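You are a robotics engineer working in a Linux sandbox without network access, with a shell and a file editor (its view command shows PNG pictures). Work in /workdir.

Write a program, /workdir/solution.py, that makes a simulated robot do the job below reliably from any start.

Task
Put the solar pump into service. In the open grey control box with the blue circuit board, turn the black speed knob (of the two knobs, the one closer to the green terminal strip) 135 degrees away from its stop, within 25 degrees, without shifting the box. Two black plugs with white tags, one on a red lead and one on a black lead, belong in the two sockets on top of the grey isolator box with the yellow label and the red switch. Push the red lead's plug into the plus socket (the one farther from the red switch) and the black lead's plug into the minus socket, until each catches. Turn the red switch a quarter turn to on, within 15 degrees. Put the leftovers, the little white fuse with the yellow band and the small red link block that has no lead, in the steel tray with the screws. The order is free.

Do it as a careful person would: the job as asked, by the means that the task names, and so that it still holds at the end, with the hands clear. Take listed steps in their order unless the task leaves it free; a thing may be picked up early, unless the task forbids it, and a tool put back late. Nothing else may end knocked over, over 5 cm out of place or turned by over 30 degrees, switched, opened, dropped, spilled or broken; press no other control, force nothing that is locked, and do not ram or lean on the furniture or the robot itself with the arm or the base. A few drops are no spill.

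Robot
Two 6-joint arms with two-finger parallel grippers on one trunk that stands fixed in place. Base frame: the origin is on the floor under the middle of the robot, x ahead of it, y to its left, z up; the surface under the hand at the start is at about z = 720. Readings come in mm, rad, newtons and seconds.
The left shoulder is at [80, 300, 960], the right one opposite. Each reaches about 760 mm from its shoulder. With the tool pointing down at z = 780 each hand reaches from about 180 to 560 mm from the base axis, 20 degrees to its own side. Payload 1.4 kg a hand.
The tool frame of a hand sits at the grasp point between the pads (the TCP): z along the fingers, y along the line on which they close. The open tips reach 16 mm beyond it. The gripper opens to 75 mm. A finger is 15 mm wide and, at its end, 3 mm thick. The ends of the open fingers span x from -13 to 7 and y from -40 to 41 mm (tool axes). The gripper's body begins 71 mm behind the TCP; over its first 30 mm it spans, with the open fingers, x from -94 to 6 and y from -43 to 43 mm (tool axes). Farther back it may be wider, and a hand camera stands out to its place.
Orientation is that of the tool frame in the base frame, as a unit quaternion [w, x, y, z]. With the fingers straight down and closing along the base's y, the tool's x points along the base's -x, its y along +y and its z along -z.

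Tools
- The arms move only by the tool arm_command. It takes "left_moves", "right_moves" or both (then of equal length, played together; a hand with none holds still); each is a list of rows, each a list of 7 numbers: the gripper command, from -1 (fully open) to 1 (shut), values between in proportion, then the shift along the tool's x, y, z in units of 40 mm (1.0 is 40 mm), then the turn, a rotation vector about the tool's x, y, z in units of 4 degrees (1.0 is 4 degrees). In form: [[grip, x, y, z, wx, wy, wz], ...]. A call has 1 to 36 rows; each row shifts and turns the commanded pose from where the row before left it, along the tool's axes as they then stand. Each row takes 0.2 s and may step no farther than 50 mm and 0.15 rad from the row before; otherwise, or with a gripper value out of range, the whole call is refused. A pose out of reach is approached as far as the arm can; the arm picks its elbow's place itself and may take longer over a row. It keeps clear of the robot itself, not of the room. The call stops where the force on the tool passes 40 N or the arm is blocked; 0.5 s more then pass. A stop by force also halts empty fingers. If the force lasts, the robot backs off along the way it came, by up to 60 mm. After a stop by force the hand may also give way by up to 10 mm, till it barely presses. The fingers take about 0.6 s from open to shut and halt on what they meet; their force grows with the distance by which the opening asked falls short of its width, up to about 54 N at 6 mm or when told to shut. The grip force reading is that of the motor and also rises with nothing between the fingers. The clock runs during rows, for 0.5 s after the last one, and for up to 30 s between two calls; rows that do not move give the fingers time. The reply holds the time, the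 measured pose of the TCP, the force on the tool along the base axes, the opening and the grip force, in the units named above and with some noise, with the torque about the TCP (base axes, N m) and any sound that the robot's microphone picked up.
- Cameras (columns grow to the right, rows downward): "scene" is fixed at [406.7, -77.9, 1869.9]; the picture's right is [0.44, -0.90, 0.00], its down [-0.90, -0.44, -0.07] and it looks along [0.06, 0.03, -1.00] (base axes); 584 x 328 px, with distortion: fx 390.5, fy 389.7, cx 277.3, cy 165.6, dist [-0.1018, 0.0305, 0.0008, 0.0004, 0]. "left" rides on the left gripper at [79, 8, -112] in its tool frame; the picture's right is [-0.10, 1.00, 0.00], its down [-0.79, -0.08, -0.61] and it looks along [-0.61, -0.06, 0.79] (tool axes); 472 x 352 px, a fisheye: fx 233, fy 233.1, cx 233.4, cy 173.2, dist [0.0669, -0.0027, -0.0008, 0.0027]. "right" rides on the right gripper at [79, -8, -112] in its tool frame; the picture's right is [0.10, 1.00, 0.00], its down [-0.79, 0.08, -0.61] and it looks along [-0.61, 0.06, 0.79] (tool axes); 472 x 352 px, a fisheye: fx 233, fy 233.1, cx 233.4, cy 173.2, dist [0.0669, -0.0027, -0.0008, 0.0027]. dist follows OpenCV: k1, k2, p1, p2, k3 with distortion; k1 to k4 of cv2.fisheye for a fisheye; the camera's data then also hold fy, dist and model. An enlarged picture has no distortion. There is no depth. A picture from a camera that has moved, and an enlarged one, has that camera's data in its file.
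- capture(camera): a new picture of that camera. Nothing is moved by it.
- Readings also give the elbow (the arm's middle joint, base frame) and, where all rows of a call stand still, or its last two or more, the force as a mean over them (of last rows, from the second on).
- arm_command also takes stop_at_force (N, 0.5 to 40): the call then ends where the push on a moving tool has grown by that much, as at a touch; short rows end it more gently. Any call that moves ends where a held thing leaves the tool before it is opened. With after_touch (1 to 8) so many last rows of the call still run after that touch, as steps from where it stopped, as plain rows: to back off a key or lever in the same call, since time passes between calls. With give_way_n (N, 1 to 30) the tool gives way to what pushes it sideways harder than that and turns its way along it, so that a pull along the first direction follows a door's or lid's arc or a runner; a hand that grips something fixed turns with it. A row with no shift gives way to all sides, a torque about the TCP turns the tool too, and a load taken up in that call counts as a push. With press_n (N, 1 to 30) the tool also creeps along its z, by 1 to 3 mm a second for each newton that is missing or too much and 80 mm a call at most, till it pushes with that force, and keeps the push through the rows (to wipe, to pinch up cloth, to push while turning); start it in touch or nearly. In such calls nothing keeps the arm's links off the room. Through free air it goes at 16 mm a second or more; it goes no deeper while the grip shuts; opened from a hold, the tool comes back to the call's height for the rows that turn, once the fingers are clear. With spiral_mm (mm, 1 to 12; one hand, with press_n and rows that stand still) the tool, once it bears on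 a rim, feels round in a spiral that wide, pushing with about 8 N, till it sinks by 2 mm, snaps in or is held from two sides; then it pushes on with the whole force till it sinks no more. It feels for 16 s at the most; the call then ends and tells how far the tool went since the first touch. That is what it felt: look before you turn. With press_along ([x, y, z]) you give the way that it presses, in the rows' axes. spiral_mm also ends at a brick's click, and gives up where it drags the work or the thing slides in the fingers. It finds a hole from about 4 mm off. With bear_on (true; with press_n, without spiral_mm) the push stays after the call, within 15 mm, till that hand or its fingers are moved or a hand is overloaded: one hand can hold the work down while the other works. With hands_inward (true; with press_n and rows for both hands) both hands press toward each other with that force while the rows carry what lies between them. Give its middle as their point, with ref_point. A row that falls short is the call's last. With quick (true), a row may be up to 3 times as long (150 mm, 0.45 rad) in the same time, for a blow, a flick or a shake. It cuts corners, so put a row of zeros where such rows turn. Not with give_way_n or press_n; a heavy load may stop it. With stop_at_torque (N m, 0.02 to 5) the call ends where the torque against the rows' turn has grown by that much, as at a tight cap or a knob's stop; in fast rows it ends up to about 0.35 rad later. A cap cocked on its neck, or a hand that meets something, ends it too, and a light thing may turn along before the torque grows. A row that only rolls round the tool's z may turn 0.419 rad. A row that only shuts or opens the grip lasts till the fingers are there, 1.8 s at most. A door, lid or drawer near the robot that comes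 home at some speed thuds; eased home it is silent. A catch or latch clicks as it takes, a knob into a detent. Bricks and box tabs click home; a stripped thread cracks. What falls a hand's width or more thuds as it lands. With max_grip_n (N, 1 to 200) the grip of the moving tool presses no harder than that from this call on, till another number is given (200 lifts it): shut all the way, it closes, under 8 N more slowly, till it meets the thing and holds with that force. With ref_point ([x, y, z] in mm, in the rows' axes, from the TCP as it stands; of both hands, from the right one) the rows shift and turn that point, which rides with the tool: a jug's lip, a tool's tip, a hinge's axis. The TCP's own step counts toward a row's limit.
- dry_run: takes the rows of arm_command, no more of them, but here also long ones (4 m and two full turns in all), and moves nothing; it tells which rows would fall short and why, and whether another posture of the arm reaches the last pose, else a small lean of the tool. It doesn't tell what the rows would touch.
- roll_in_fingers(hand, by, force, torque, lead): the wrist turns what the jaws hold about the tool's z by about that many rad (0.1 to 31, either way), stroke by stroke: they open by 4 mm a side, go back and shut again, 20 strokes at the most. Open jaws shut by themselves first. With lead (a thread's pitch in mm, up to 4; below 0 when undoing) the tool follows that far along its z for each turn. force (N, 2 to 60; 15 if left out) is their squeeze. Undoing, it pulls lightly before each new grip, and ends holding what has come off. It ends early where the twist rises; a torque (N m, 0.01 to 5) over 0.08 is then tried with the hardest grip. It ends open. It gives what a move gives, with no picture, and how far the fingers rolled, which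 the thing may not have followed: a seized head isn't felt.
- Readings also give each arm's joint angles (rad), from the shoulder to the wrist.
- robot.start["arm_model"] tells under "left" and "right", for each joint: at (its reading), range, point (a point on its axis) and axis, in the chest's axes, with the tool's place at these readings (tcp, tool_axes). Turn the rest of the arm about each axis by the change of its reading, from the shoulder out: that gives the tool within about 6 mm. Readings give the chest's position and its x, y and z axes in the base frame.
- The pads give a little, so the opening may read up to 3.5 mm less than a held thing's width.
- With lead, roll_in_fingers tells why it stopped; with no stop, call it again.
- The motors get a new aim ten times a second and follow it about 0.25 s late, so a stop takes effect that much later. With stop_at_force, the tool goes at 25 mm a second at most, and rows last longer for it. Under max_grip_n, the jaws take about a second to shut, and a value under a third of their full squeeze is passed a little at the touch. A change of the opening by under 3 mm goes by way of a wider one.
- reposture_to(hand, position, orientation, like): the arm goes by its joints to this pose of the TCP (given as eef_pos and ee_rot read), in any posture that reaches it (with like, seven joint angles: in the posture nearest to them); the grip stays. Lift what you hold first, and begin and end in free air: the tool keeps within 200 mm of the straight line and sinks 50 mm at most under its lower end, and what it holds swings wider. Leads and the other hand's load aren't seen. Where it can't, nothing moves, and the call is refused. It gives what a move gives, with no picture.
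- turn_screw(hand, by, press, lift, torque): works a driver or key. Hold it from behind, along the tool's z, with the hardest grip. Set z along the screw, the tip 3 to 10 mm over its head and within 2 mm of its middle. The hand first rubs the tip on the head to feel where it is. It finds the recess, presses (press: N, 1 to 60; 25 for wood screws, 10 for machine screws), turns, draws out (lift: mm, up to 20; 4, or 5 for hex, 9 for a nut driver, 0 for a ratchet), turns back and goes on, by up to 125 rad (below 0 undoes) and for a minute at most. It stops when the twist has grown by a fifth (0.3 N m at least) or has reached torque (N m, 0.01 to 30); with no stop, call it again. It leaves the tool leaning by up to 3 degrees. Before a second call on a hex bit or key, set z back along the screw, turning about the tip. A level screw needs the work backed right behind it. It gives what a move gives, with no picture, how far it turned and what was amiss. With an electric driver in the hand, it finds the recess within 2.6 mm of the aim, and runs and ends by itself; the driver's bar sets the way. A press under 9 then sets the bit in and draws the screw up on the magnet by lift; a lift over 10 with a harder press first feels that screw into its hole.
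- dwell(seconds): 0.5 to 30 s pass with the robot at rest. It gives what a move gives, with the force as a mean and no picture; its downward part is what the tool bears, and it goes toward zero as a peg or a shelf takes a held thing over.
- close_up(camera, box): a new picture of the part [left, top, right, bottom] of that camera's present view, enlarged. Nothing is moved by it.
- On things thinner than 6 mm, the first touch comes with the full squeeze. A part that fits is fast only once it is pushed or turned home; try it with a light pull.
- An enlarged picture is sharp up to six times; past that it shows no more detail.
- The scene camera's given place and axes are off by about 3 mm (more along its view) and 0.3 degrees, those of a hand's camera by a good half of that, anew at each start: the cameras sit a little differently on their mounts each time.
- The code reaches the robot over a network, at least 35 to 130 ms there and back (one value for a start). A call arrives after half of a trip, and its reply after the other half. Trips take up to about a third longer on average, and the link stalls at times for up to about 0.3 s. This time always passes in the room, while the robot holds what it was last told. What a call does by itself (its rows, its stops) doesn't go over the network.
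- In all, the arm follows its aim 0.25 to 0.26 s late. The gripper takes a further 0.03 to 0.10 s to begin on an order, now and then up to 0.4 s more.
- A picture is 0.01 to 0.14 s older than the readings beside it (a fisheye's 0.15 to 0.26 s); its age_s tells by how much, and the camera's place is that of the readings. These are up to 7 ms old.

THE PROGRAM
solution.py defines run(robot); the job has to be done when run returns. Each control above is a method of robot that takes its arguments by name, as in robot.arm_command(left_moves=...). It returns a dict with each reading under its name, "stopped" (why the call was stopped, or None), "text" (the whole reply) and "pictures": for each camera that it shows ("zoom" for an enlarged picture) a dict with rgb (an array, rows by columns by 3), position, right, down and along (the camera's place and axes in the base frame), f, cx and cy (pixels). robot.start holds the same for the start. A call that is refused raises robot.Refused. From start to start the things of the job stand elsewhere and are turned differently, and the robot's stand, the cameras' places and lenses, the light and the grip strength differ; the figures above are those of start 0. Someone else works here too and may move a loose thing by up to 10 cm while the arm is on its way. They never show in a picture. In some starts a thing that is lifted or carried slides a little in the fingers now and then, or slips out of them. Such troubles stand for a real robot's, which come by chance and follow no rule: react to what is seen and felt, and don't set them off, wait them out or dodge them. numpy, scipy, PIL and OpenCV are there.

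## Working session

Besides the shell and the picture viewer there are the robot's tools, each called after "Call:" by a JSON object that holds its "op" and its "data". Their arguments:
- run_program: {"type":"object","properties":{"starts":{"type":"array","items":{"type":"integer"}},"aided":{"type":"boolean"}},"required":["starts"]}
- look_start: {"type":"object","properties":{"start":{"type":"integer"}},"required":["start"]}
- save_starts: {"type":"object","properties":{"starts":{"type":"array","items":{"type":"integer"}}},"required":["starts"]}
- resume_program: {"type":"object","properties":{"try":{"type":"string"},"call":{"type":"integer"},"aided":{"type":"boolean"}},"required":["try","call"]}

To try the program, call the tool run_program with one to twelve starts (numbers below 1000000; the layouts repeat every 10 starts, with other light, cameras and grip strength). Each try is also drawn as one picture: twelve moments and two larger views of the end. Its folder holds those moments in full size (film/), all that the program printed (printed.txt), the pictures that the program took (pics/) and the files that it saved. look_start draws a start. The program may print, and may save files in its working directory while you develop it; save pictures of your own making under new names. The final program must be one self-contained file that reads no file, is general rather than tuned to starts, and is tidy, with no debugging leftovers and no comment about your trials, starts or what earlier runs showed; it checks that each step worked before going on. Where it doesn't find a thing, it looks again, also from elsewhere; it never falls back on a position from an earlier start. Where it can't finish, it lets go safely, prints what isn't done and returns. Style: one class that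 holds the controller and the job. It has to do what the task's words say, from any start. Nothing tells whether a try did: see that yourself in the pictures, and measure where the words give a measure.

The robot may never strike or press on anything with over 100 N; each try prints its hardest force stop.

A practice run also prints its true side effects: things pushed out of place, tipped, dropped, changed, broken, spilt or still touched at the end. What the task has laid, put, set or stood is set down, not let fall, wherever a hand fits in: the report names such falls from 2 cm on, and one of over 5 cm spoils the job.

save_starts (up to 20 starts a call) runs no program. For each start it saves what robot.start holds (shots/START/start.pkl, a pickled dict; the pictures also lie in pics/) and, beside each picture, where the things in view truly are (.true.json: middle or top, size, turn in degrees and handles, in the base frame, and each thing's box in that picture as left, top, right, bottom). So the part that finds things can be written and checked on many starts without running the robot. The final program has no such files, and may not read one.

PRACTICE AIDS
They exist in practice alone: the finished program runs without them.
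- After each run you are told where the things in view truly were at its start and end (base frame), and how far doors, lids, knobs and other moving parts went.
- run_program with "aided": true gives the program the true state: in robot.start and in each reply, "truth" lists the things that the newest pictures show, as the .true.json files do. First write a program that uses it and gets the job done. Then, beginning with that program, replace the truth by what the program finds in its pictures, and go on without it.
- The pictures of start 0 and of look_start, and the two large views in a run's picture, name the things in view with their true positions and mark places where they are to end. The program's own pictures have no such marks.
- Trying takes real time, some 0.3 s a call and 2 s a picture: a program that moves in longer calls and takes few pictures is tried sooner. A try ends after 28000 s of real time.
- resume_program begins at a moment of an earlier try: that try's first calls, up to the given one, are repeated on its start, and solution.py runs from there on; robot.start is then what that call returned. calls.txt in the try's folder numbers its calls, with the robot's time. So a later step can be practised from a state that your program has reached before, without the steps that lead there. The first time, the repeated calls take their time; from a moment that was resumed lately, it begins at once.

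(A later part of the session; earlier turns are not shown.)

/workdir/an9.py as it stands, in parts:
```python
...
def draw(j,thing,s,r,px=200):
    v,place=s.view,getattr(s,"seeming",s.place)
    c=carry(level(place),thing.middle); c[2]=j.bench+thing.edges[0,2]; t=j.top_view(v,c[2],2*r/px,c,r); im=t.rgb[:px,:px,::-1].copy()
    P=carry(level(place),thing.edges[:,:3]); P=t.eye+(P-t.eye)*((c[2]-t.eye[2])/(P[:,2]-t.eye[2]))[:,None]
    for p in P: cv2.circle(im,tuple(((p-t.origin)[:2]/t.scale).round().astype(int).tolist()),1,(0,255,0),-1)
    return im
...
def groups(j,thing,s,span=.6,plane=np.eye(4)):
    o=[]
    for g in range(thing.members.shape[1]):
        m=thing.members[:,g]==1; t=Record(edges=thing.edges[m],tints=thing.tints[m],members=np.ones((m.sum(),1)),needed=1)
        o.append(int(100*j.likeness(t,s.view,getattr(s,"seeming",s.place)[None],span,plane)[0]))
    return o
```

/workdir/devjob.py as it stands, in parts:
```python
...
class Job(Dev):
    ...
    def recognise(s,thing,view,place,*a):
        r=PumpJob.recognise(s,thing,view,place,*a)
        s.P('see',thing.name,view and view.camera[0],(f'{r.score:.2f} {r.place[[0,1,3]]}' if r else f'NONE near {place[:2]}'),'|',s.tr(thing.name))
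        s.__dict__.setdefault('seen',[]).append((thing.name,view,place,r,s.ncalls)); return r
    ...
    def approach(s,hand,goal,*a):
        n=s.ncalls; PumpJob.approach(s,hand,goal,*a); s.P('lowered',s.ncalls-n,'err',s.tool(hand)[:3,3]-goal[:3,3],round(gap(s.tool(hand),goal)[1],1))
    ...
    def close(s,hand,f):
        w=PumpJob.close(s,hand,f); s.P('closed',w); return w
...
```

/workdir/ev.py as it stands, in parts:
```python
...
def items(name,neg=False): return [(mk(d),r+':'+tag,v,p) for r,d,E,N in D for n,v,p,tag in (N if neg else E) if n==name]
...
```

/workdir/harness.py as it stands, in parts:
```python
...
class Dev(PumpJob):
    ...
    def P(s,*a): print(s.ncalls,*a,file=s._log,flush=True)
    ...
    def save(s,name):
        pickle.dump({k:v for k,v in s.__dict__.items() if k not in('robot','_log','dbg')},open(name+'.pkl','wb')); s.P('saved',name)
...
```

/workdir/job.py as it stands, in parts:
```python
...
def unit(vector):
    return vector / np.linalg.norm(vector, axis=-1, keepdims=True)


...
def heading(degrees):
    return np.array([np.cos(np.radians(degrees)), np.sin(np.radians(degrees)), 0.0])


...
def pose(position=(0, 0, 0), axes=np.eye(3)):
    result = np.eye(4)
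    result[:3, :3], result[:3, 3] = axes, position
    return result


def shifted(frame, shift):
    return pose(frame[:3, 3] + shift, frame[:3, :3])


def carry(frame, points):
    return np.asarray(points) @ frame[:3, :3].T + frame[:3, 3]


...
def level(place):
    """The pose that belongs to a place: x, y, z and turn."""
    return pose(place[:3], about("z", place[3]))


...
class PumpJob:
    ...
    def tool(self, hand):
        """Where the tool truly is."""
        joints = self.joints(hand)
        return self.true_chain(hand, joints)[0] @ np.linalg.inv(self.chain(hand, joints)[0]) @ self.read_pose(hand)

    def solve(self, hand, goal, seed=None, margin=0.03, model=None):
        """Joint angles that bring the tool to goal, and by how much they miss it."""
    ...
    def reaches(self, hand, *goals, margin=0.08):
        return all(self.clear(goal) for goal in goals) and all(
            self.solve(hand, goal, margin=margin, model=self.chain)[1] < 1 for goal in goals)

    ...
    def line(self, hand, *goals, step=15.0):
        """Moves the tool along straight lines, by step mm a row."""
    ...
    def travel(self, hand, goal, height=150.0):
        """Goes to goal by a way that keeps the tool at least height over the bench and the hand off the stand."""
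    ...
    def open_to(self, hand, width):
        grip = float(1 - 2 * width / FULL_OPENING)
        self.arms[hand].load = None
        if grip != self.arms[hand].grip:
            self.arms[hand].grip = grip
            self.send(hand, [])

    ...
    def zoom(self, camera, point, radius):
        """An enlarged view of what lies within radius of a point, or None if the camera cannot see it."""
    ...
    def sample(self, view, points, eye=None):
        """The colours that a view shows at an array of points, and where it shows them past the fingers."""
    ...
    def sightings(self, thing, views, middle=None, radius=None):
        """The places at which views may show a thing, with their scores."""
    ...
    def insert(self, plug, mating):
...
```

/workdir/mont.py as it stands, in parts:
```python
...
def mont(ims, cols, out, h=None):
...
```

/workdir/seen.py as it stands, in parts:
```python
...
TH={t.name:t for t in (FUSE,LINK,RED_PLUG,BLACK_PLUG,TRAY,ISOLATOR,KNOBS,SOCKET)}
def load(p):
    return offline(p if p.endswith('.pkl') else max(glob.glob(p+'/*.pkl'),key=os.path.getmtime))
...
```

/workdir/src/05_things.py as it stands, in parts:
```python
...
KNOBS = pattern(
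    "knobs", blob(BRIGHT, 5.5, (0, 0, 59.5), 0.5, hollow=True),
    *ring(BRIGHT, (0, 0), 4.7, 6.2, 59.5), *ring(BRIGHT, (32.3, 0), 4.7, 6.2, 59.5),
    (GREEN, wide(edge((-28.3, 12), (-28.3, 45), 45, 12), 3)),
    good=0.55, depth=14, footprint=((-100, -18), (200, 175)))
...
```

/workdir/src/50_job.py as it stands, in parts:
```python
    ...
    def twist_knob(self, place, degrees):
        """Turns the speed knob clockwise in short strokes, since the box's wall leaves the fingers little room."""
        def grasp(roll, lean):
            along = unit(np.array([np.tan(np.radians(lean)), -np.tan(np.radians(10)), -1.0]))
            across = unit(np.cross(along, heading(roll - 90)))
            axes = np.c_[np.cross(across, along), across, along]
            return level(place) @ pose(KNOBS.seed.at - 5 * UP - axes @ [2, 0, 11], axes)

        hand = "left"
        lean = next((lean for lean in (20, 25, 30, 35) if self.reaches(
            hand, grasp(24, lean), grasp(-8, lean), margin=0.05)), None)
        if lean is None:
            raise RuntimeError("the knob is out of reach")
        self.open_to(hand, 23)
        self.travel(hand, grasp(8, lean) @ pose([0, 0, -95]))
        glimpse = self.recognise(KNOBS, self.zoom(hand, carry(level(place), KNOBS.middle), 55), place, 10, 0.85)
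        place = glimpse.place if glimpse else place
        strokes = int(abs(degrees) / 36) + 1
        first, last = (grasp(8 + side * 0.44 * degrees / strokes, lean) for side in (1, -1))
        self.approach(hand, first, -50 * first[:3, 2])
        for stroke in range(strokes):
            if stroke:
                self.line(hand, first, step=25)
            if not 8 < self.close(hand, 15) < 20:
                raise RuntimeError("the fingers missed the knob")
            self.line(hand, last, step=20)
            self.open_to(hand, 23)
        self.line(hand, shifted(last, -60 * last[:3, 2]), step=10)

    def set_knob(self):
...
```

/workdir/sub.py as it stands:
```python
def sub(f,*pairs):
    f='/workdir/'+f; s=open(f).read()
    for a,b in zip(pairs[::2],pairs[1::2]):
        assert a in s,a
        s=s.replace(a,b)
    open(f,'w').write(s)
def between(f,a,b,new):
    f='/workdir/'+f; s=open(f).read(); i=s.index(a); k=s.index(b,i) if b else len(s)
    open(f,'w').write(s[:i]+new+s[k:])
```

```bash
cd /workdir; cat harness.py seen.py sub.py; ls runs | tail -20; ls runs/035_start41
```

```text
import copy, sys, os, pickle, time, traceback, glob
sys.path.insert(0,'/workdir')
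import numpy as np, cv2
import job
from job import *
np.set_printoptions(precision=1,suppress=True,linewidth=200)
class Dev(PumpJob):
    def __init__(s,robot,state=None,at=None):
        s._log=open('log.txt','w'); s.ncalls=0; s.truth={}
        if state:
            s.__dict__.update(pickle.load(open(state,'rb'))); s.robot=robot; upgrade(s)
            if at:
                s.ncalls=at; s.reading=robot.start
                for h in HANDS: s.arms[h].aim,s.arms[h].grip=s.trace[at][h]
                if 'more' in s.trace[at]:
                    A,L,s.places,s.matings,s.knob_stop=s.trace[at]['more']
                    for h in HANDS: s.arms[h].__dict__.update(A[h]); s.arms[h].load={t.name:t for t in (FUSE,LINK,RED_PLUG,BLACK_PLUG)}.get(L[h])
                s.seen=[x for x in s.__dict__.get('seen',[]) if x[4]<=at]; s.allviews=[]
        else:
            PumpJob.__init__(s,robot); s.note(robot.start)
    def note(s,r):
        for t in r.get('truth') or []: s.truth[t['name']]=t
    def P(s,*a): print(s.ncalls,*a,file=s._log,flush=True)
    def call(s,c,**k):
        s.ncalls+=1
        r=PumpJob.call(s,c,**k); s.note(r); s.mark()
        extra=[l for l in r['text'].split('\n') if not l.startswith(('left_','right_','chest','t:','taken')) and 'joints allow' not in l and 'times; it has' not in l and l.strip() and (r['stopped'] or 'stops so far' not in l)]
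        if extra: s.P('  >>',c,' | '.join(extra)[:330])
        return r
    def mark(s): s.__dict__.setdefault('trace',{})[s.ncalls]={'more':copy.deepcopy(({h:{k:getattr(s.arms[h],k) for k in ('sag','hold','parked','adrift')} for h in HANDS},{h:s.arms[h].load and s.arms[h].load.name for h in HANDS},s.places,s.matings,s.knob_stop)),**{h:(s.arms[h].aim.copy(),s.arms[h].grip) for h in HANDS}}
    def make_view(s,c,p):
        v=PumpJob.make_view(s,c,p); v.call=s.ncalls; v.truth=dict(s.truth); s.__dict__.setdefault('allviews',[]).append(v); return v
    def send(s,*a,**k):
        r=PumpJob.send(s,*a,**k); s.mark(); return r
    def save(s,name):
        pickle.dump({k:v for k,v in s.__dict__.items() if k not in('robot','_log','dbg')},open(name+'.pkl','wb')); s.P('saved',name)
    def T(s,n): return np.array(s.truth[n]['centre'],float)
    def show(s,h,tag=''):
        T=s.tool(h); s.P(tag,h,T[:3,3],'z',np.round(T[:3,2],3).tolist(),'F',s.reading[h+'_force'],'w',s.opening(h))
PumpJob.bench=BENCH
def upgrade(j):
    if len(j.room)==7: j.levelling=pose(-j.room[6]*UP); j.room=j.room[:6]
    for k,v in (('places',{}),('matings',{}),('knob_stop',None),('snaps',0),('random',np.random.default_rng(0))): j.__dict__.setdefault(k,v)
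    for a in j.arms.values():
        for k,v in (('sag',np.zeros(6)),('load',None),('hold',None),('parked',False),('adrift',False)): a.__dict__.setdefault(k,v)
    for v in j.views+[v for l in j.__dict__.get('shots',{}).values() for v in l if v]: v.__dict__.setdefault('opening',75.)
def offline(path):
    j=Dev.__new__(Dev); j.__dict__.update(pickle.load(open(path,'rb'))); j._log=sys.stdout; j.random=np.random.default_rng(0); upgrade(j)
    f=os.path.dirname(path)+'/recal.dat'
    if os.path.exists(f):
        E,j.room,j.levelling,plays=pickle.load(open(f,'rb'))
        for h in HANDS: j.arms[h].errors=E[h]
        for v,p in zip(j.views,plays): v.play=p
    return j
def last(n=1): return sorted(glob.glob('/workdir/runs/*'))[-n]
def vray(j,v,uv):
    p=v.picture; E=j.eye(v); d=E[:3,:3]@[(uv[0]-p['cx'])/p['f'],(uv[1]-p['cy'])/p['f'],1]; return E[:3,3],unit(d)
def vtri(j,obs):
    A=np.zeros((3,3));b=np.zeros(3);R=[vray(j,v,uv) for v,uv in obs]
    for o,d in R: M=np.eye(3)-np.outer(d,d);A+=M;b+=M@o
    X=np.linalg.solve(A,b); return X,max(np.linalg.norm(np.cross(X-o,d)) for o,d in R).round(1)
def draw_top(t,step=10):
    im=t.rgb[...,::-1].copy(); im[~t.valid]//=3
    for k in (0,1):
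        for c in np.arange(np.ceil(t.origin[k]/step)*step,t.origin[k]+t.scale*im.shape[1-k],step):
            u=int(round((c-t.origin[k])/t.scale))
            cv2.line(im,*(((u,0),(u,6)) if k==0 else ((0,u),(6,u))),(0,255,255))
            if c%(2*step)==0: cv2.putText(im,str(int(c)),(u-12,18) if k==0 else (8,u+4),0,0.35,(0,255,255))
    return im
def logsettle(s,h,g,tol=0.8,tries=6):
    np.set_printoptions(precision=2)
    for i in range(tries):
        q=s.joints(h); l0=s.aimed_joints(h)-q; need=s.solve(h,g@np.linalg.inv(s.tool(h))@s.true_chain(h,q)[0],q)[0]-q
        d=PumpJob.settle(s,h,g,tol,1); q1=s.joints(h)
        s.P('  lead',np.degrees(l0),'need',np.degrees(need),'aim',np.degrees(s.aimed_joints(h)-q),'moved',np.degrees(q1-q),round(d,1))
        if d<tol: break
    np.set_printoptions(precision=1); return d
Trouble=RuntimeError
from an11 import *
TH={t.name:t for t in (FUSE,LINK,RED_PLUG,BLACK_PLUG,TRAY,ISOLATOR,KNOBS,SOCKET)}
def load(p):
    return offline(p if p.endswith('.pkl') else max(glob.glob(p+'/*.pkl'),key=os.path.getmtime))
if __name__=='__main__':
    j=load(sys.argv[1]); want=[int(c) for c in sys.argv[2].split(',')]; ims=[]
    for n,v,pl,r,c in j.seen:
        if c in want and v:
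            th=TH[n]; pl=np.r_[pl[:2],j.bench,pl[3]]
            s=r or max(j.sightings(th,[v],carry(level(pl),th.seed.at),35)+[j.fit(th,v,pl,[8,8,0,10],th.middle,2000)],key=lambda s:s.score)
            print(c,n,round(s.score,2),s.place,groups(j,th,s,th.span),v.truth.get('x'))
            ims+=[cv2.resize(v.picture['rgb'][...,::-1],(250,250)),draw(j,th,s,th.radius+12,250)]
    mont(ims,min(6,len(ims)),'v/a.png')
def sub(f,*pairs):
    f='/workdir/'+f; s=open(f).read()
    for a,b in zip(pairs[::2],pairs[1::2]):
        assert a in s,a
        s=s.replace(a,b)
    open(f,'w').write(s)
def between(f,a,b,new):
    f='/workdir/'+f; s=open(f).read(); i=s.index(a); k=s.index(b,i) if b else len(s)
    open(f,'w').write(s[:i]+new+s[k:])
031_start36
031_start37
031_start38
031_start39
032_start13
032_start15
032_start17
032_start18
032_start19
032_start32
033_start32
034_start32
035_start40
035_start41
035_start42
035_start43
035_start44
035_start45
035_start46
035_start47
c276.pkl
c319.pkl
c360.pkl
c418.pkl
c497.pkl
c528.pkl
c535.pkl
c538.pkl
c79.pkl
calls.txt
film
film.png
log.txt
pics
printed.txt
solution.py
```

```bash
cd /workdir; for s in 40 41 42 43 44 45 46 47; do echo "## $s"; grep -nE "knob|pointer|closed|lowered|>>|TROUBLE" runs/035_start$s/log.txt | awk '{print} /== set_knob/{exit}' | cut -c1-150 | cut -d: -f2-; done | head -170
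```

```text
## 40
81 see knobs l 0.87 [591.1 237.8 -11.6] | None
81 pointer 157 None
85 see knobs l 0.86 [588.8 242.2 -10.4] | None
89 lowered 4 err [-1.2  0.   0.5] 0.2
90 closed 14.3
94 closed 15.1
98 closed 15.4
102 closed 15.4
103   >> arm_command stopped in row 7 (left hand): the held thing left the tool; the commanded pose is now the measured one
111 see knobs l 0.87 [591.8 238.  -12. ] | None
111 pointer 77 None
115 see knobs l 0.88 [588.4 241.7 -10.3] | None
118 lowered 3 err [-1.1 -0.6 -1.1] 0.5
119 closed 15.1
123 closed 16.2
131 see knobs l 0.88 [591.6 238.2 -12.2] | None
131 pointer 22 None
131 == set_knob  ok 274s t=241
## 41
82 see knobs l 0.88 [639.9 239.  -11.5] | None
82 pointer 157 None
86 see knobs l 0.88 [638.4 243.2 -10. ] | None
92 lowered 6 err [-0.1 -0.3  0.7] 0.5
93 closed 14.5
97 closed 15.4
98   >> arm_command stopped in row 7 (left hand): the held thing left the tool; the commanded pose is now the measured one
102   >> arm_command stopped in row 3 (left hand): the held thing left the tool; the commanded pose is now the measured one
102 closed 0.4
102 TROUBLE set_knob RuntimeError('the fingers missed the knob')
110 see knobs l 0.88 [641.7 239.  -11.1] | None
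110 pointer 158 None
115 see knobs l 0.88 [638.2 241.9 -10. ] | None
119 lowered 4 err [-1.1 -0.4  0.6] 0.2
120 closed 14.7
124 closed 16.3
128 closed 16.1
132 closed 15.4
133   >> arm_command stopped in row 7 (left hand): the held thing left the tool; the commanded pose is now the measured one
142 see knobs l 0.88 [641.2 239.3 -11.5] | None
142 pointer 135 None
146 see knobs l 0.86 [637.6 242.3 -10.3] | None
149 lowered 3 err [-2.2 -1.3 -1. ] 0.6
150 closed 15.4
154 closed 0.2
154 TROUBLE set_knob RuntimeError('the fingers missed the knob')
161 see knobs l 0.88 [641.4 238.3 -12. ] | None
161 pointer 122 None
165 see knobs l 0.87 [638.1 242.  -10.5] | None
171 lowered 6 err [-0.2 -1.  -0.4] 0.2
172 closed 15.2
176 closed 15.4
177   >> arm_command stopped in row 7 (left hand): the held thing left the tool; the commanded pose is now the measured one
181 closed 14.7
182   >> arm_command stopped in row 6 (left hand): the held thing left the tool; the commanded pose is now the measured one
190 see knobs l 0.88 [641.3 238.1 -11.7] | None
190 pointer 158 None
194 see knobs l 0.88 [637.8 241.  -10.1] | None
197 lowered 3 err [ 1.2  0.6 -0.6] 0.3
198 closed 14.3
199   >> arm_command stopped in row 6 (left hand): the held thing left the tool; the commanded pose is now the measured one
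203   >> arm_command stopped in row 5 (left hand): the held thing left the tool; the commanded pose is now the measured one
203 closed 0.0
203 TROUBLE set_knob RuntimeError('the fingers missed the knob')
211 see knobs l 0.87 [642.9 236.8 -11. ] | None
211 pointer 157 None
215 see knobs l 0.88 [639.4 239.8  -8.8] | None
220 lowered 5 err [-1.9 -1.3 -0. ] 0.2
221 closed 15.2
225 closed 15.6
226   >> arm_command stopped in row 7 (left hand): the held thing left the tool; the commanded pose is now the measured one
230 closed 0.0
230 TROUBLE set_knob RuntimeError('the fingers missed the knob')
238 see knobs l 0.88 [643.9 235.5  -9.8] | None
238 pointer 157 None
242 see knobs l 0.88 [640.1 238.8  -8.8] | None
248 lowered 6 err [-1.6 -0.8  0.2] 0.3
249 closed 14.7
253   >> arm_command stopped in row 6 (left hand): the held thing left the tool; the commanded pose is now the measured one
253 closed 0.0
253 TROUBLE set_knob RuntimeError('the fingers missed the knob')
261 see knobs l 0.88 [644.3 234.6  -9.9] | None
261 pointer 157 None
265 see knobs l 0.87 [641.3 237.8  -8.9] | None
269 lowered 4 err [-1.7 -1.3 -0.8] 0.2
270 closed 15.2
274 closed 0.0
274 TROUBLE set_knob RuntimeError('the fingers missed the knob')
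276 == set_knob  the fingers missed the knob 612s t=553
## 42
81 see knobs l 0.85 [583.  291.1 -10.8] | None
81 pointer 157 None
85 see knobs l 0.82 [580.3 294.  -10.9] | None
89 lowered 4 err [-1.2  0.4 -0.5] 0.3
90 closed 14.0
94 closed 15.8
98 closed 15.6
102 closed 15.6
110 see knobs l 0.85 [583.8 291.7 -11.5] | None
110 pointer 23 None
110 == set_knob  ok 241s t=207
## 43
84 see knobs l 0.83 [590.  290.6 -10.9] | None
84 pointer 156 None
88 see knobs l 0.83 [588.8 292.6 -10.4] | None
92 lowered 4 err [-0.2 -0.5 -0.5] 0.3
93 closed 14.9
97 closed 16.2
101 closed 16.3
105 closed 16.0
113 see knobs l 0.83 [590.1 291.3 -11.4] | None
113 pointer 22 None
113 == set_knob  ok 248s t=199
## 44
80 see knobs l 0.89 [639.3 237.7 -11.2] | None
80 pointer 158 None
84 see knobs l 0.86 [639.1 240.9 -10.8] | None
90 lowered 6 err [-0.9 -0.8  0.4] 0.3
91 closed 14.5
95 closed 15.8
99 closed 16.2
103 closed 15.8
112 see knobs l 0.88 [640.7 238.2 -11.4] | None
112 pointer 16 None
112 == set_knob  ok 262s t=208
## 45
81 see knobs l 0.87 [641.8 240.  -11.6] | None
81 pointer 160 None
85 see knobs l 0.86 [641.  243.6 -10.4] | None
90 lowered 5 err [-2.6 -1.  -4. ] 0.6
91 closed 16.1
95 closed 17.6
96   >> arm_command stopped in row 7 (left hand): the held thing left the tool; the commanded pose is now the measured one
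100 closed 15.9
101   >> arm_command stopped in row 7 (left hand): the held thing left the tool; the commanded pose is now the measured one
105 closed 17.1
106   >> arm_command stopped in row 5 (left hand): the held thing left the tool; the commanded pose is now the measured one
114 see knobs l 0.88 [642.6 239.  -10.9] | None
114 pointer 158 None
118 see knobs l 0.85 [641.1 242.3  -9.9] | None
121 lowered 3 err [-1.2  0.5 -1.8] 0.7
122 closed 15.6
126 closed 17.8
127   >> arm_command stopped in row 6 (left hand): the held thing left the tool; the commanded pose is now the measured one
131 closed 17.4
132   >> arm_command stopped in row 6 (left hand): the held thing left the tool; the commanded pose is now the measured one
136 closed 0.0
136 TROUBLE set_knob RuntimeError('the fingers missed the knob')
143 see knobs l 0.88 [644.8 236.8  -9.9] | None
143 pointer 159 None
147 see knobs l 0.85 [642.7 240.5  -9.5] | None
153 lowered 6 err [-2.6  0.7  1. ] 0.3
154 closed 15.0
158 closed 16.3
162 closed 16.3
166 closed 16.3
174 see knobs l 0.87 [642.8 237.6 -10.4] | None
174 pointer 17 None
174 == set_knob  ok 411s t=334
## 46
83 see knobs l 0.89 [586.4 236.1 -11.5] | None
83 pointer 158 None
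87 see knobs l 0.85 [583.8 240.1 -11.6] | None
90 lowered 3 err [-0.3 -0.2  0.7] 0.2
91 closed 15.2
95 closed 16.3
99 closed 16.3
103 closed 15.9
111 see knobs l 0.89 [585.8 237.  -12. ] | None
111 pointer 12 None
```

```bash
cd /workdir; python3 - <<'E'
import json,glob
for s in range(10):
    fs=glob.glob(f'shots/{s}/pics/*scene*.true.json')+glob.glob(f'shots/{s}/*scene*.true.json')
    if not fs: continue
    d=json.load(open(fs[0]))
    L=d if isinstance(d,list) else d.get('things',d)
    for t in L:
        if 'knob' in t['name'] or 'control box' in t['name']: print(s,{k:v for k,v in t.items() if k not in('box',)})
E
for r in runs/03[12]_*; do echo $r; grep -E "see knobs|pointer" $r/log.txt | head -6 | cut -c1-140; done
```

```text
0 {'name': 'speed knob', 'centre': [592.0, 239.0, 773.0], 'handles': [[592.0, 239.0, 776.0]], 'moves': 'turns', 'axis': [0.0, 0.0, -1.0], 'pivot': [592.0, 239.0, 753.0], 'now': 0.0, 'shut_open': [0.0, 270.0]}
runs/031_start30
runs/031_start31
runs/031_start32
runs/031_start33
runs/031_start34
runs/031_start35
runs/031_start36
runs/031_start37
runs/031_start38
runs/031_start39
runs/032_start13
82 see knobs l 0.82 [591.  294.  -10.4] | c=[592, 289, 773] n=0
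82 pointer 156 None
110 see knobs l 0.83 [591.5 294.6 -11.4] | c=[591, 289, 773] n=141.7
110 pointer 22 None
runs/032_start15
81 see knobs l 0.83 [634.5 239.2 -10. ] | c=[642, 239, 773] n=0
81 pointer 158 None
112 see knobs l 0.83 [634.1 239.8 -12. ] | c=[640, 238, 773] n=26
112 pointer 133 None
142 see knobs l 0.85 [632.8 239.8 -11. ] | c=[639, 239, 773] n=137.8
142 pointer 22 None
runs/032_start17
81 see knobs l 0.87 [595.  290.1 -11.2] | c=[592, 289, 773] n=0
81 pointer 159 None
108 see knobs l 0.86 [595.4 290.6 -11. ] | c=[592, 288, 773] n=141.8
108 pointer 19 None
runs/032_start18
83 see knobs l 0.88 [641.3 291.9 -10.8] | c=[642, 289, 773] n=0
83 pointer 158 None
113 see knobs l 0.88 [641.5 292.9 -11.1] | c=[642, 289, 773] n=112.2
113 pointer 45 None
129 see knobs l 0.88 [641.3 293.  -11.3] | c=[642, 289, 773] n=135.8
129 pointer 24 None
runs/032_start19
81 see knobs l 0.85 [585.3 290.6 -11.3] | c=[592, 289, 773] n=0
81 pointer 156 None
111 see knobs l 0.86 [586.  291.  -10.2] | c=[592, 289, 773] n=143.1
111 pointer 24 None
runs/032_start32
81 see knobs l 0.85 [582.8 293.8 -11.1] | c=[592, 289, 773] n=0
81 pointer 156 None
111 see knobs l 0.84 [583.1 294.4 -11.5] | c=[592, 289, 773] n=112.8
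111 pointer 44 None
127 see knobs l 0.85 [582.9 294.4 -10.8] | c=[592, 289, 773] n=137.3
127 pointer 22 None
```

```bash
cd /workdir; cat an11.py | head -50; ls runs/035_start41/pics | head -80 | tr '\n' ' '; ls runs/035_start41/film
```

```text
from an9 import *
NM={'fuse':('yellow-banded suspect fuse',FUSE),'link':('tank sensor link',LINK),'plus':('plus array plug',RED_PLUG),'minus':('minus array plug',BLACK_PLUG),'tray':('screw tray',TRAY)}
def true_place(j,k):
    t=j.truth[NM[k][0]]; c=np.array(t['centre'],float); y=t.get('yaw') or 0
    if k in('plus','minus'): y+=90; c=c+44*heading(y)+4.3*heading(y+90)
    if k in('link','tray'): y+=90
    return np.r_[c[:2],j.bench,y]
def desc(way): 
    return way and f"{way.hand[0]} z{np.round(way.hold[:3,2],2).tolist()} skew{way.skew} c{way.cost:.1f}"
if __name__=='__main__':
  for j in each():
    tp=true_place(j,'tray'); tray=j.fit(TRAY,j.shots['tray'][0],tp,[6,6,0,5]); o=[f'tray {tp[[0,1,3]]} {tray.score:.2f}']
    for k in ('link','fuse'):
        th=NM[k][1]; t0=time.time(); slots=j.slots(th,tray); way=j.plan(th,true_place(j,k),slots)
        g=way and j.first_reached(way.hand,way.hold,slots)
        o.append(f'\n   {k} {desc(way)} slotcosts {slots[0].cost:.1f} {slots[-1].cost:.1f} ->'+(f'{g.cost:.1f} {carry(np.linalg.inv(level(tp)),g.place[:3])[:2]}' if g else '')+f' {time.time()-t0:.0f}s')
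        if g: j.places[th.name]=g.place
    o.append('plus '+str(desc(j.way_to_plug(RED_PLUG,true_place(j,'plus')))))
    print(j.name,*o,flush=True)
000_left.json 000_left.png 000_right.json 000_right.png 000_scene.json 000_scene.png 004_zoom.json 004_zoom.png 005_zoom.json 005_zoom.png 006_zoom.json 006_zoom.png 007_zoom.json 007_zoom.png 008_zoom.json 008_zoom.png 009_zoom.json 009_zoom.png 010_zoom.json 010_zoom.png 011_zoom.json 011_zoom.png 012_zoom.json 012_zoom.png 013_zoom.json 013_zoom.png 014_zoom.json 014_zoom.png 015_zoom.json 015_zoom.png 019_left.json 019_left.png 023_left.json 023_left.png 027_left.json 027_left.png 030_left.json 030_left.png 034_left.json 034_left.png 038_left.json 038_left.png 042_left.json 042_left.png 045_left.json 045_left.png 049_left.json 049_left.png 052_left.json 052_left.png 059_right.json 059_right.png 063_right.json 063_right.png 068_right.json 068_right.png 072_right.json 072_right.png 075_right.json 075_right.png 079_right.json 079_right.png 083_right.json 083_right.png 087_right.json 087_right.png 090_right.json 090_right.png 094_right.json 094_right.png 101_zoom.json 101_zoom.png 106_zoom.json 106_zoom.png 134_zoom.json 134_zoom.png 140_zoom.json 140_zoom.png 171_zoom.json 171_zoom.png 00_0s.png
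01_35s.png
02_73s.png
03_111s.png
04_193s.png
05_274s.png
06_389s.png
07_534s.png
08_760s.png
09_923s.png
10_1083s.png
11_1228s.png
```

```bash
cd /workdir; cat > solution.py <<'E'
import sys; sys.path.insert(0,'/workdir')
from devjob import *
def run(robot):
    j=Job(robot,'/workdir/runs/035_start41/c276.pkl',82)
    place=j.places['knobs'] if 'knobs' in j.places else [x for x in j.seen if x[0]=='knobs'][0][3].place
    def grasp(roll, lean):
        along = unit(np.array([np.tan(np.radians(lean)), -np.tan(np.radians(10)), -1.0]))
        across = unit(np.cross(along, heading(roll - 90)))
        axes = np.c_[np.cross(across, along), across, along]
        return level(place) @ pose(KNOBS.seed.at - 5 * UP - axes @ [2, 0, 11], axes)
    hand='left'
    lean = next((lean for lean in (20, 25, 30, 35) if j.reaches(hand, grasp(24, lean), grasp(-8, lean), margin=0.05)), None)
    j.P('lean',lean,place)
    j.open_to(hand,23)
    j.travel(hand, grasp(8, lean) @ pose([0, 0, -95]))
    j.shots={'k':[]}
    for back in (95,60,35,20,0):
        g=grasp(8,lean)@pose([0,0,-back])
        if back<95: j.approach(hand,g,-15*g[:3,2])
        v=j.zoom(hand, carry(level(place), KNOBS.middle), 55); j.shots['k'].append(v)
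        r=j.recognise(KNOBS,v,place,10,0.6)
        if r:
            T=np.linalg.inv(j.tool(hand))
            j.P('back',back,'seeming',r.seeming,'place',r.place,'in tool: seeming',carry(T@level(r.seeming),KNOBS.seed.at),'place',carry(T@level(r.place),KNOBS.seed.at),'find',carry(T@level(place),KNOBS.seed.at))
    j.close(hand,15)
    j.shots['k'].append(j.zoom(hand, carry(level(place), KNOBS.seed.at), 30))
    j.shots['k'].append(j.zoom('scene', carry(level(place), KNOBS.seed.at), 60))
    j.open_to(hand,23)
    j.line(hand,grasp(8,lean)@pose([0,0,-60]))
    j.save('k')
E
```

```text
(no output)
```

Call:
{"op": "resume_program", "data": {"try": "runs/035_start41", "call": 82, "aided": true}}

```text
start 41: the program ran to its end; ended at 207 s after 38 calls; force stops 0; side effects: none; picture: runs/036_start41/film.png
truly, at the start (base frame, mm): speed knob middle [642.0, 239.0, 773.0], turned to 0.0 degrees (shut 0.0, open 270.0); plus array plug middle [469.0, -21.0, 729.0], turned 0.0 degrees; array isolator box middle [730.0, -230.0, 780.0], turned -90.0 degrees; minus array plug middle [501.0, 220.0, 729.0], turned 171.0 degrees; isolator switch middle [715.0, -278.0, 794.0], turned to 0.0 degrees (shut 0.0, open 90.0); yellow-banded suspect fuse middle [410.0, -25.0, 725.0], turned -167.0 degrees; screw tray middle [222.0, -135.0, 728.0], turned -124.0 degrees; tank sensor link middle [264.0, -30.0, 727.0], turned -90.0 degrees; knurled cover screw middle [248.0, -157.0, 728.0], turned -76.0 degrees; knurled cover screw middle [229.0, -144.0, 728.0], turned -76.0 degrees; knurled cover screw middle [209.0, -131.0, 728.0], turned -76.0 degrees; knurled cover screw middle [190.0, -118.0, 728.0], turned -76.0 degrees; sensor gland nut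 middle [539.0, 276.0, 767.0], turned to 0.0 degrees (shut 0.0, open 180.0); pump gland nut middle [542.0, 307.0, 767.0], turned to 0.0 degrees (shut 0.0, open 180.0); solar gland nut middle [552.0, 342.0, 767.0], turned to 0.0 degrees (shut 0.0, open 180.0); battery gland nut middle [559.0, 366.0, 767.0], turned to 0.0 degrees (shut 0.0, open 180.0)
truly, at the end (base frame, mm): speed knob middle [641.0, 239.0, 773.0], turned to 0.1 degrees (shut 0.0, open 270.0); plus array plug middle [469.0, -21.0, 729.0], turned 0.0 degrees; array isolator box middle [730.0, -230.0, 780.0], turned -90.0 degrees; minus array plug middle [501.0, 220.0, 729.0], turned 171.0 degrees; isolator switch middle [715.0, -278.0, 794.0], turned to 0.0 degrees (shut 0.0, open 90.0); yellow-banded suspect fuse middle [410.0, -25.0, 725.0], turned -167.0 degrees; screw tray middle [222.0, -135.0, 728.0], turned -124.0 degrees; tank sensor link middle [264.0, -30.0, 727.0], turned -90.0 degrees; TANK terminal screw middle [607.0, 259.0, 766.0], turned to 0.0 degrees (shut 0.0, open 360.0); timer knob middle [673.0, 232.0, 773.0], turned to 0.0 degrees (shut 0.0, open 270.0); sensor gland nut middle [538.0, 277.0, 767.0], turned to 0.0 degrees (shut 0.0, open 180.0); pump gland nut middle [541.0, 308.0, 767.0], turned to 0.0 degrees (shut 0.0, open 180.0); pump control box middle [696.0, 301.0, 759.0], turned -102.0 degrees; solar gland nut middle [551.0, 343.0, 767.0], turned to 0.0 degrees (shut 0.0, open 180.0); battery gland nut middle [559.0, 366.0, 767.0], turned to 0.0 degrees (shut 0.0, open 180.0); ballpoint pen middle [671.0, 88.0, 733.0], turned -88.0 degrees
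truly, parts that move: speed knob turns from 0 (shut) to 270 (open) degrees: 0 at the start, 0 to 0.1 on the way, 0.1 at the end; isolator switch turns from 0 (shut) to 90 (open) degrees: 0 at the start, 0 to 0 on the way, 0 at the end; sensor gland nut turns from 0 (shut) to 180 (open) degrees: 0 at the start, 0 to 0 on the way, 0 at the end; pump gland nut turns from 0 (shut) to 180 (open) degrees: 0 at the start, 0 to 0 on the way, 0 at the end; solar gland nut turns from 0 (shut) to 180 (open) degrees: 0 at the start, 0 to 0 on the way, 0 at the end; battery gland nut turns from 0 (shut) to 180 (open) degrees: 0 at the start, 0 to 0 on the way, 0 at the end; timer knob turns from 0 (shut) to 270 (open) degrees: 0 at the start, 0 to 0 on the way, 0 at the end; TANK terminal screw turns from 0 (shut) to 360 (open) degrees: 0 at the start, 0 to 0 on the way, 0 at the end
```

```bash
cd /workdir; cat runs/036_start41/log.txt | grep -vE "see knobs" | cut -c1-220; python3 - <<'E'
from seen import *
j=load('runs/036_start41/k.pkl')
ims=[cv2.resize(v.picture['rgb'][...,::-1],(400,400)) for v in j.shots['k'] if v]
mont(ims,4,'v/a.png')
E
```

```text
82 lean 20 [639.9 239.  720.  -11.5]
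86 back 95 seeming [637.2 242.2 722.9 -10.1] place [638.3 242.6 720.  -10.1] in tool: seeming [ 1.9 -0.7 95.6] place [ 0.8 -0.8 98.5] find [ 4.1 -2.5 99.8]
92 lowered 6 err [-1.3  0.6  2.5] 0.4
94 back 60 seeming [636.7 239.3 721.8 -10.1] place [637.4 239.6 720.  -10.1] in tool: seeming [ 3.1  0.  66.5] place [ 2.4 -0.1 68.3] find [ 2.7 -2.4 69.2]
100 lowered 6 err [0.9 0.  2.1] 0.0
103 back 35 seeming [636.8 239.1 721.6 -10. ] place [637.5 239.6 720.  -10. ] in tool: seeming [ 3.2  3.3 39.7] place [ 2.3  3.2 41.2] find [ 2.6  0.9 42.1]
107 lowered 4 err [-1.3  0.5 -1.4] 0.4
109 back 20 seeming [637.1 239.3 721.3 -10.5] place [637.7 239.6 720.  -10.5] in tool: seeming [ 3.9 -1.2 23.4] place [ 3.2 -1.3 24.7] find [ 3.6 -3.5 25.5]
112 lowered 3 err [-1.4 -0.9 -0.5] 0.4
114 back 0 seeming [638.7 240.8 718.4 -10.6] place [638.  240.2 720.  -10.6] in tool: seeming [ 0.1 -1.2  6.8] place [ 1.1 -1.1  5.2] find [ 2.  -2.9  6. ]
115 closed 16.3
120 saved k
```

View /workdir/v/a.png

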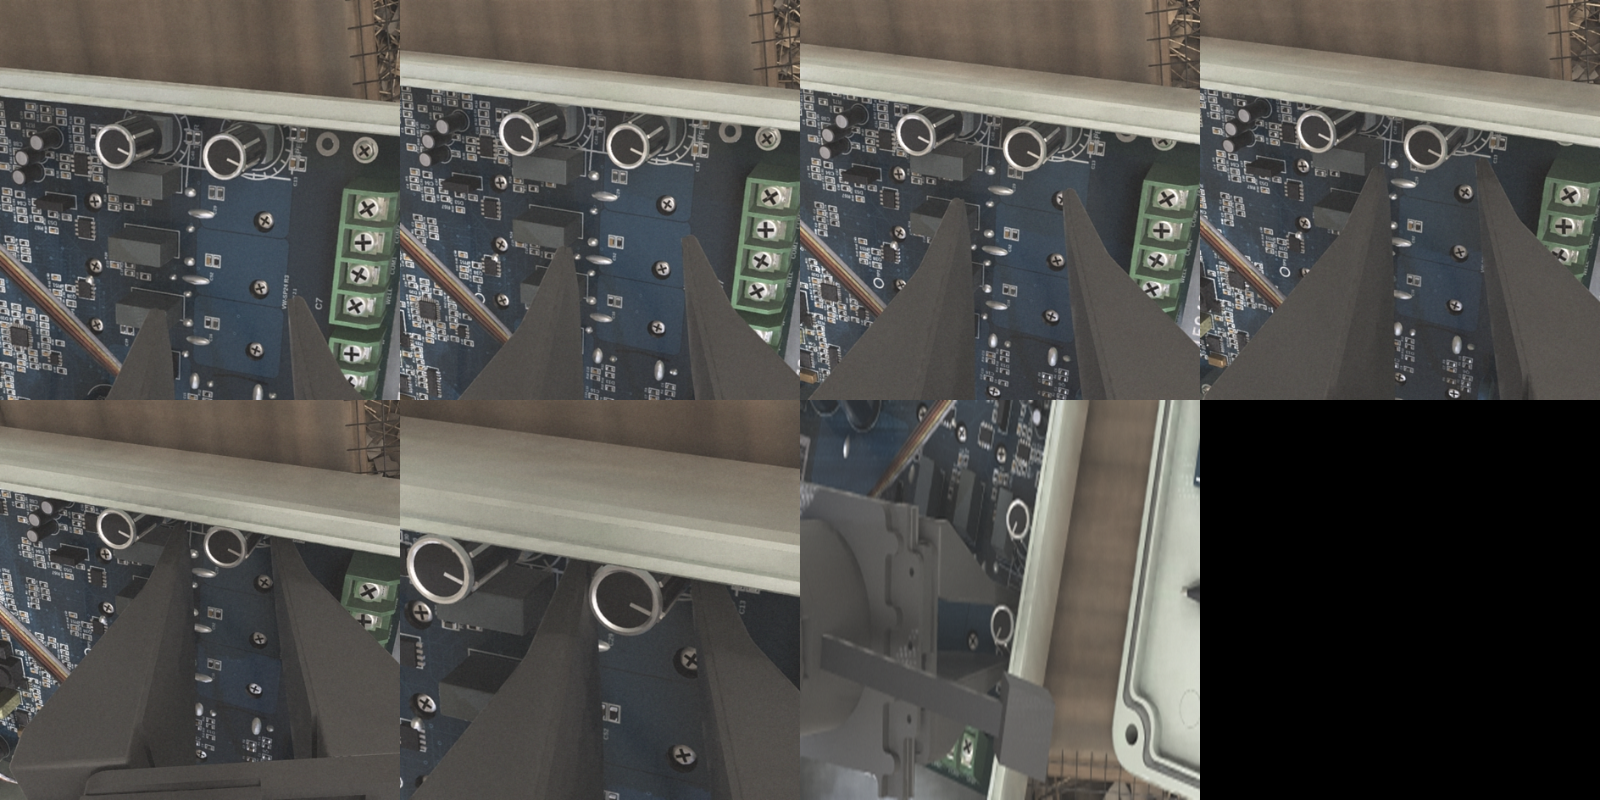

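```bash
cd /workdir; cat > an25.py <<'E'
from seen import *
np.set_printoptions(precision=2)
X=[];Y=[]
for r in sorted(glob.glob('runs/035_*')):
    j=load(min(glob.glob(r+'/c*.pkl'),key=os.path.getmtime))
    for h in HANDS:
        V=[v for v in j.views if v.camera==h]
        x=np.array([j.solve(h,j.trace[v.call][h][0],v.joints,margin=0,model=j.chain)[0]-v.joints for v in V]); y=np.array([v.play for v in V])
        X.append(x);Y.append(y-y.mean(0))
X=np.degrees(np.vstack(X));Y=np.degrees(np.vstack(Y))
for i in range(6):
    o=np.argsort(X[:,i]); q=np.array_split(o,6)
    print(i,'lag',np.array([X[k,i].mean() for k in q]),'play',np.array([Y[k,i].mean() for k in q]),'sd',Y[:,i].std().round(3),'corr',np.corrcoef(X[:,i],Y[:,i])[0,1].round(2))
E
python3 an25.py
```

```text
0 lag [-0.27  0.01  0.1   0.19  0.26  0.4 ] play [ 0.09  0.03 -0.03 -0.04 -0.02 -0.03] sd 0.074 corr -0.53
1 lag [-0.75 -0.21  0.21  0.38  0.55  0.82] play [ 0.02  0.01 -0.01 -0.01 -0.01 -0.01] sd 0.043 corr -0.28
2 lag [-0.68 -0.33 -0.01  0.23  0.42  0.73] play [ 0.   -0.   -0.01 -0.   -0.    0.  ] sd 0.039 corr -0.01
3 lag [-0.69 -0.4  -0.24 -0.07  0.17  0.56] play [ 0.01  0.01 -0.01 -0.    0.01 -0.02] sd 0.051 corr -0.16
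4 lag [-0.44 -0.29 -0.14  0.13  0.32  0.51] play [ 0.05  0.04  0.03 -0.03 -0.06 -0.04] sd 0.065 corr -0.61
5 lag [-0.45 -0.24 -0.06  0.18  0.35  0.54] play [ 0.02  0.02  0.02 -0.02 -0.02 -0.02] sd 0.055 corr -0.32
```

```bash
cd /workdir; python3 - <<'E'
from sub import *
between('src/50_job.py','        self.open_to(hand, 23)\n        self.travel(hand, grasp(8, lean)','        for stroke in range(strokes):','''        strokes = int(abs(degrees) / 36) + 1
        swing = 0.44 * degrees / strokes
        first = grasp(8 + swing, lean)
        back = -first[:3, 2]
        self.open_to(hand, 23)
        self.travel(hand, shifted(first, 95 * back))
        self.approach(hand, shifted(first, 35 * back), 20 * back)
        glimpse = self.recognise(KNOBS, self.zoom(hand, carry(level(place), KNOBS.middle), 55), place, 10, 0.85)
        place = glimpse.place if glimpse else place
        first, last = grasp(8 + swing, lean), grasp(8 - swing, lean)
        self.approach(hand, first, 45 * back)
''')
sub('src/05_things.py','(32.3, 0)','(32.6, 0)')
E
sed -n '/== clear_away fuse/,/== clear_away link/p' runs/035_start43/log.txt | cut -c1-170 | head -40; sed -n 172,184p runs/035_start43/calls.txt | cut -c1-200
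```

```text
159 == clear_away fuse ok 214s t=338
159 saved c159
163 see tray r 0.84 [306.  -43.9 -81.9] | None
167 see link block r 0.86 [213.1  18.5  -0.4] | None
167 pick link block right [-0.5, 0.0, -0.87] 0
172 see link block r 0.89 [212.4  21.4   1.1] | None
178 lowered 5 err [-1.3 -0.8  2. ] 0.6
179 closed 14.7
180 picked w 14.6
181   >> arm_command stopped in row 3 (right hand): the held thing left the tool; the commanded pose is now the measured one
185 see tray r 0.83 [305.6 -43.   96.5] | None
185 put right [333.  -67.  727.  276.5]
186 TROUBLE clear_away RuntimeError('the link block slipped from the fingers')
193 see tray r 0.83 [304.  -42.3  97.1] | None
197 see link block r NONE near [333. -67.] | None
202 see link block r NONE near [333. -67.] | None
207 see link block r NONE near [333. -67.] | None
277   >> arm_command stops so far: 1 | stopped in row 17 (right hand): the arm was blocked; the commanded pose is now the measured one
286 TROUBLE clear_away LookupError('the link block was not found')
292 see tray r 0.83 [303.8 -42.1  97.1] | None
296 see link block r NONE near [333. -67.] | None
302 see link block r NONE near [333. -67.] | None
307 see link block r NONE near [333. -67.] | None
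350   >> arm_command stops so far: 2 | stopped in row 16 (right hand): the arm was blocked; the commanded pose is now the measured one
386 TROUBLE clear_away LookupError('the link block was not found')
387 == clear_away link block the link block was not found 441s t=688
172 362.7 s close_up
173 364.0 s arm_command
174 365.8 s arm_command
175 367.7 s arm_command
176 369.7 s arm_command
177 371.6 s arm_command
178 373.4 s arm_command
179 376.3 s arm_command
180 378.0 s arm_command
181 379.1 s arm_command
182 379.9 s reposture_to
183 383.4 s arm_command
184 384.5 s dwell
```

```bash
cd /workdir; grep -h ">>" runs/035_*/log.txt | sed -E 's/^[0-9]+ +>> //; s/[0-9.]+/N/g' | cut -c1-130 | sort | uniq -c | sort -rn | head -20; grep -n "held thing left" runs/035_*/log.txt | grep -v "left hand" | cut -c1-150
```

```text
     18 arm_command stopped in row N (left hand): the held thing left the tool; the commanded pose is now the measured one
     13 arm_command heard: snap
      7 arm_command heard: click
      5 arm_command left hand out of reach, approached as far as the arm can: row N (row N: the arm would meet the other arm; short by N m
      3 arm_command stops so far: N | stopped in row N (right hand): the arm was blocked; the commanded pose is now the measured one
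      3 arm_command right hand out of reach, approached as far as the arm can: row N (row N: the arm would meet the other arm; short by N 
      1 reposture_to stops so far: N | stopped (left hand): the arm was blocked (hand on the other arm); the commanded pose is now the mea
      1 arm_command stopped in row N (right hand): the held thing left the tool; the commanded pose is now the measured one
runs/035_start43/log.txt:36:181   >> arm_command stopped in row 3 (right hand): the held thing left the tool; the commanded pose is now the measured o
```

```bash
cd /workdir; cat > an26.py <<'E'
from seen import *
j=load('runs/035_start43')
ims=[]
for n,v,pl,r,c in j.seen:
    if c in (167,172) and v: ims+=[cv2.resize(v.picture['rgb'][...,::-1],(350,350)),draw(j,TH[n],r,40,350)]
vs=[v for v in j.allviews if v.camera=='scene' and 207<v.call<240]
print([v.call for v in vs])
for v in j.allviews:
    if v.call>186 and v.call<290:
        p=np.array([[[140,-27,727.]]]); 
        if j.sample(v,p)[1].all(): print(v.call,v.camera,np.linalg.norm(v.read[:3,3]-p).round())
for c in range(177,184):
    T=j.trace[c]['right'][0]; print(c,T[:3,3],T[:3,2].round(2)*100,T[:3,0]*100)
mont(ims,4,'v/a.png')
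E
python3 an26.py; ls runs/035_start43/film
```

```text
[212, 213, 213, 214, 214, 215, 215, 216, 216, 217, 217, 218, 218, 219, 219, 220, 220, 221, 221, 222, 222, 223, 223, 224]
227 right 348.0
177 [225.8  11.9 777. ] [-57.  -6. -82.] [-82.1   4.7  57. ]
178 [224.6  11.4 749.1] [-57.  -6. -82.] [-81.9   4.8  57.1]
179 [224.6  11.4 749.1] [-57.  -6. -82.] [-81.9   4.8  57.1]
180 [228.3   8.2 806.6] [-57.  -6. -82.] [-82.4   4.2  56.5]
181 [226.2   6.1 822.5] [-58.  -8. -81.] [-81.4   5.2  57.9]
182 [226.2   6.1 822.5] [-58.  -8. -81.] [-81.4   5.2  57.9]
183 [325.9 -47.3 894.9] [ -8.  -6. -99.] [-70.6 -70.1  10.1]
00_0s.png
01_43s.png
02_93s.png
03_168s.png
04_272s.png
05_376s.png
06_579s.png
07_802s.png
08_992s.png
09_1160s.png
10_1429s.png
11_1634s.png
```

View /workdir/runs/035_start43/film.png

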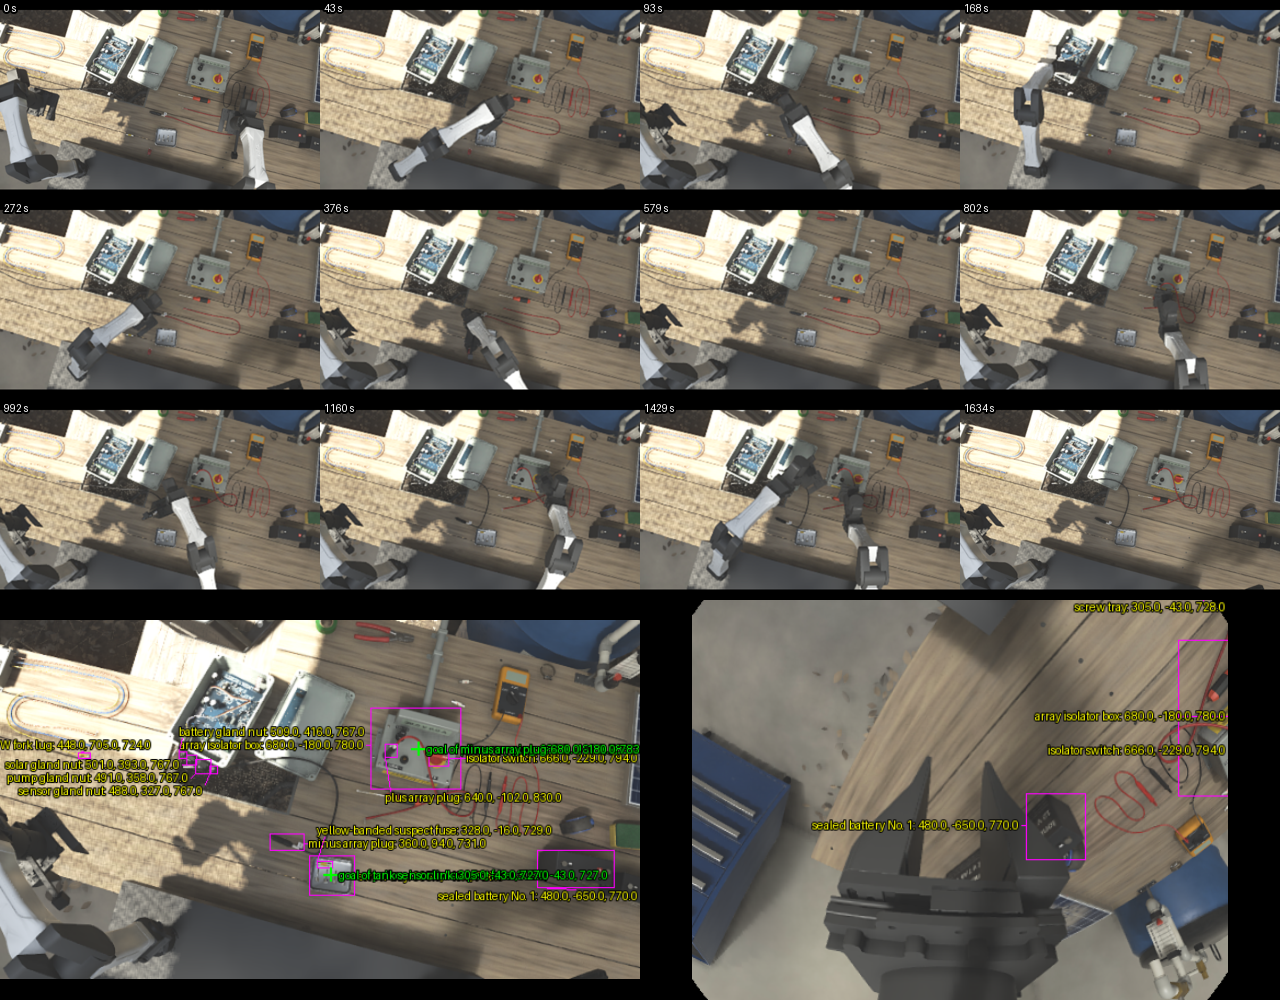

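```bash
cd /workdir; cp v/a.png v/b.png; cat > an27.py <<'E'
from seen import *
ims=[]
for run,cs in (('035_start43',(167,172)),('035_start46',range(170,230)),('035_start42',range(165,200))):
  j=load('runs/'+run)
  for n,v,pl,r,c in j.seen:
    if c in cs and v and n=='link block':
        th=LINK
        s=r or max(j.sightings(th,[v],carry(level(pl),th.seed.at),35)+[j.fit(th,v,pl,[8,8,0,10],th.middle,2000)],key=lambda s:s.score)
        print(run,c,bool(r),round(s.score,2),s.place,groups(j,th,s,th.span))
        ims+=[cv2.resize(v.picture['rgb'][...,::-1],(250,250)),draw(j,th,s,th.radius+12,250)]
mont(ims,6,'v/a.png')
E
python3 an27.py; grep -c "has moved" runs/03*/log.txt | grep -v ":0"
```

```text
035_start43 167 True 0.86 [213.1  18.5 720.   -0.4] [86, 87, 86, 86, 85]
035_start43 172 True 0.89 [212.4  21.4 720.    1.1] [89, 88, 89, 89, 88]
035_start46 182 True 0.88 [201.6 -29.8 720.   -0. ] [88, 89, 90, 89, 87]
035_start46 187 True 0.88 [201.6 -28.6 720.   -0.7] [90, 89, 87, 90, 87]
035_start46 215 False 0.53 [ 294.7 -206.1  720.   322.7] [51, 55, 67, 68, 49]
035_start46 220 False 0.34 [ 298.4 -206.5  720.   321.3] [35, 34, 36, 39, 31]
035_start46 225 False 0.47 [ 292.9 -207.6  720.   315.6] [72, 73, 70, 75, 19]
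035_start42 171 False 0.48 [202.9  26.5 720.    3.6] [86, 83, 82, 27, 46]
035_start42 177 True 0.82 [200.6  22.4 720.   -0.5] [83, 83, 83, 83, 81]
035_start42 183 False 0.43 [203.6  24.6 720.   -8.5] [39, 39, 52, 52, 55]
runs/032_start15/log.txt:1
runs/035_start45/log.txt:1
```

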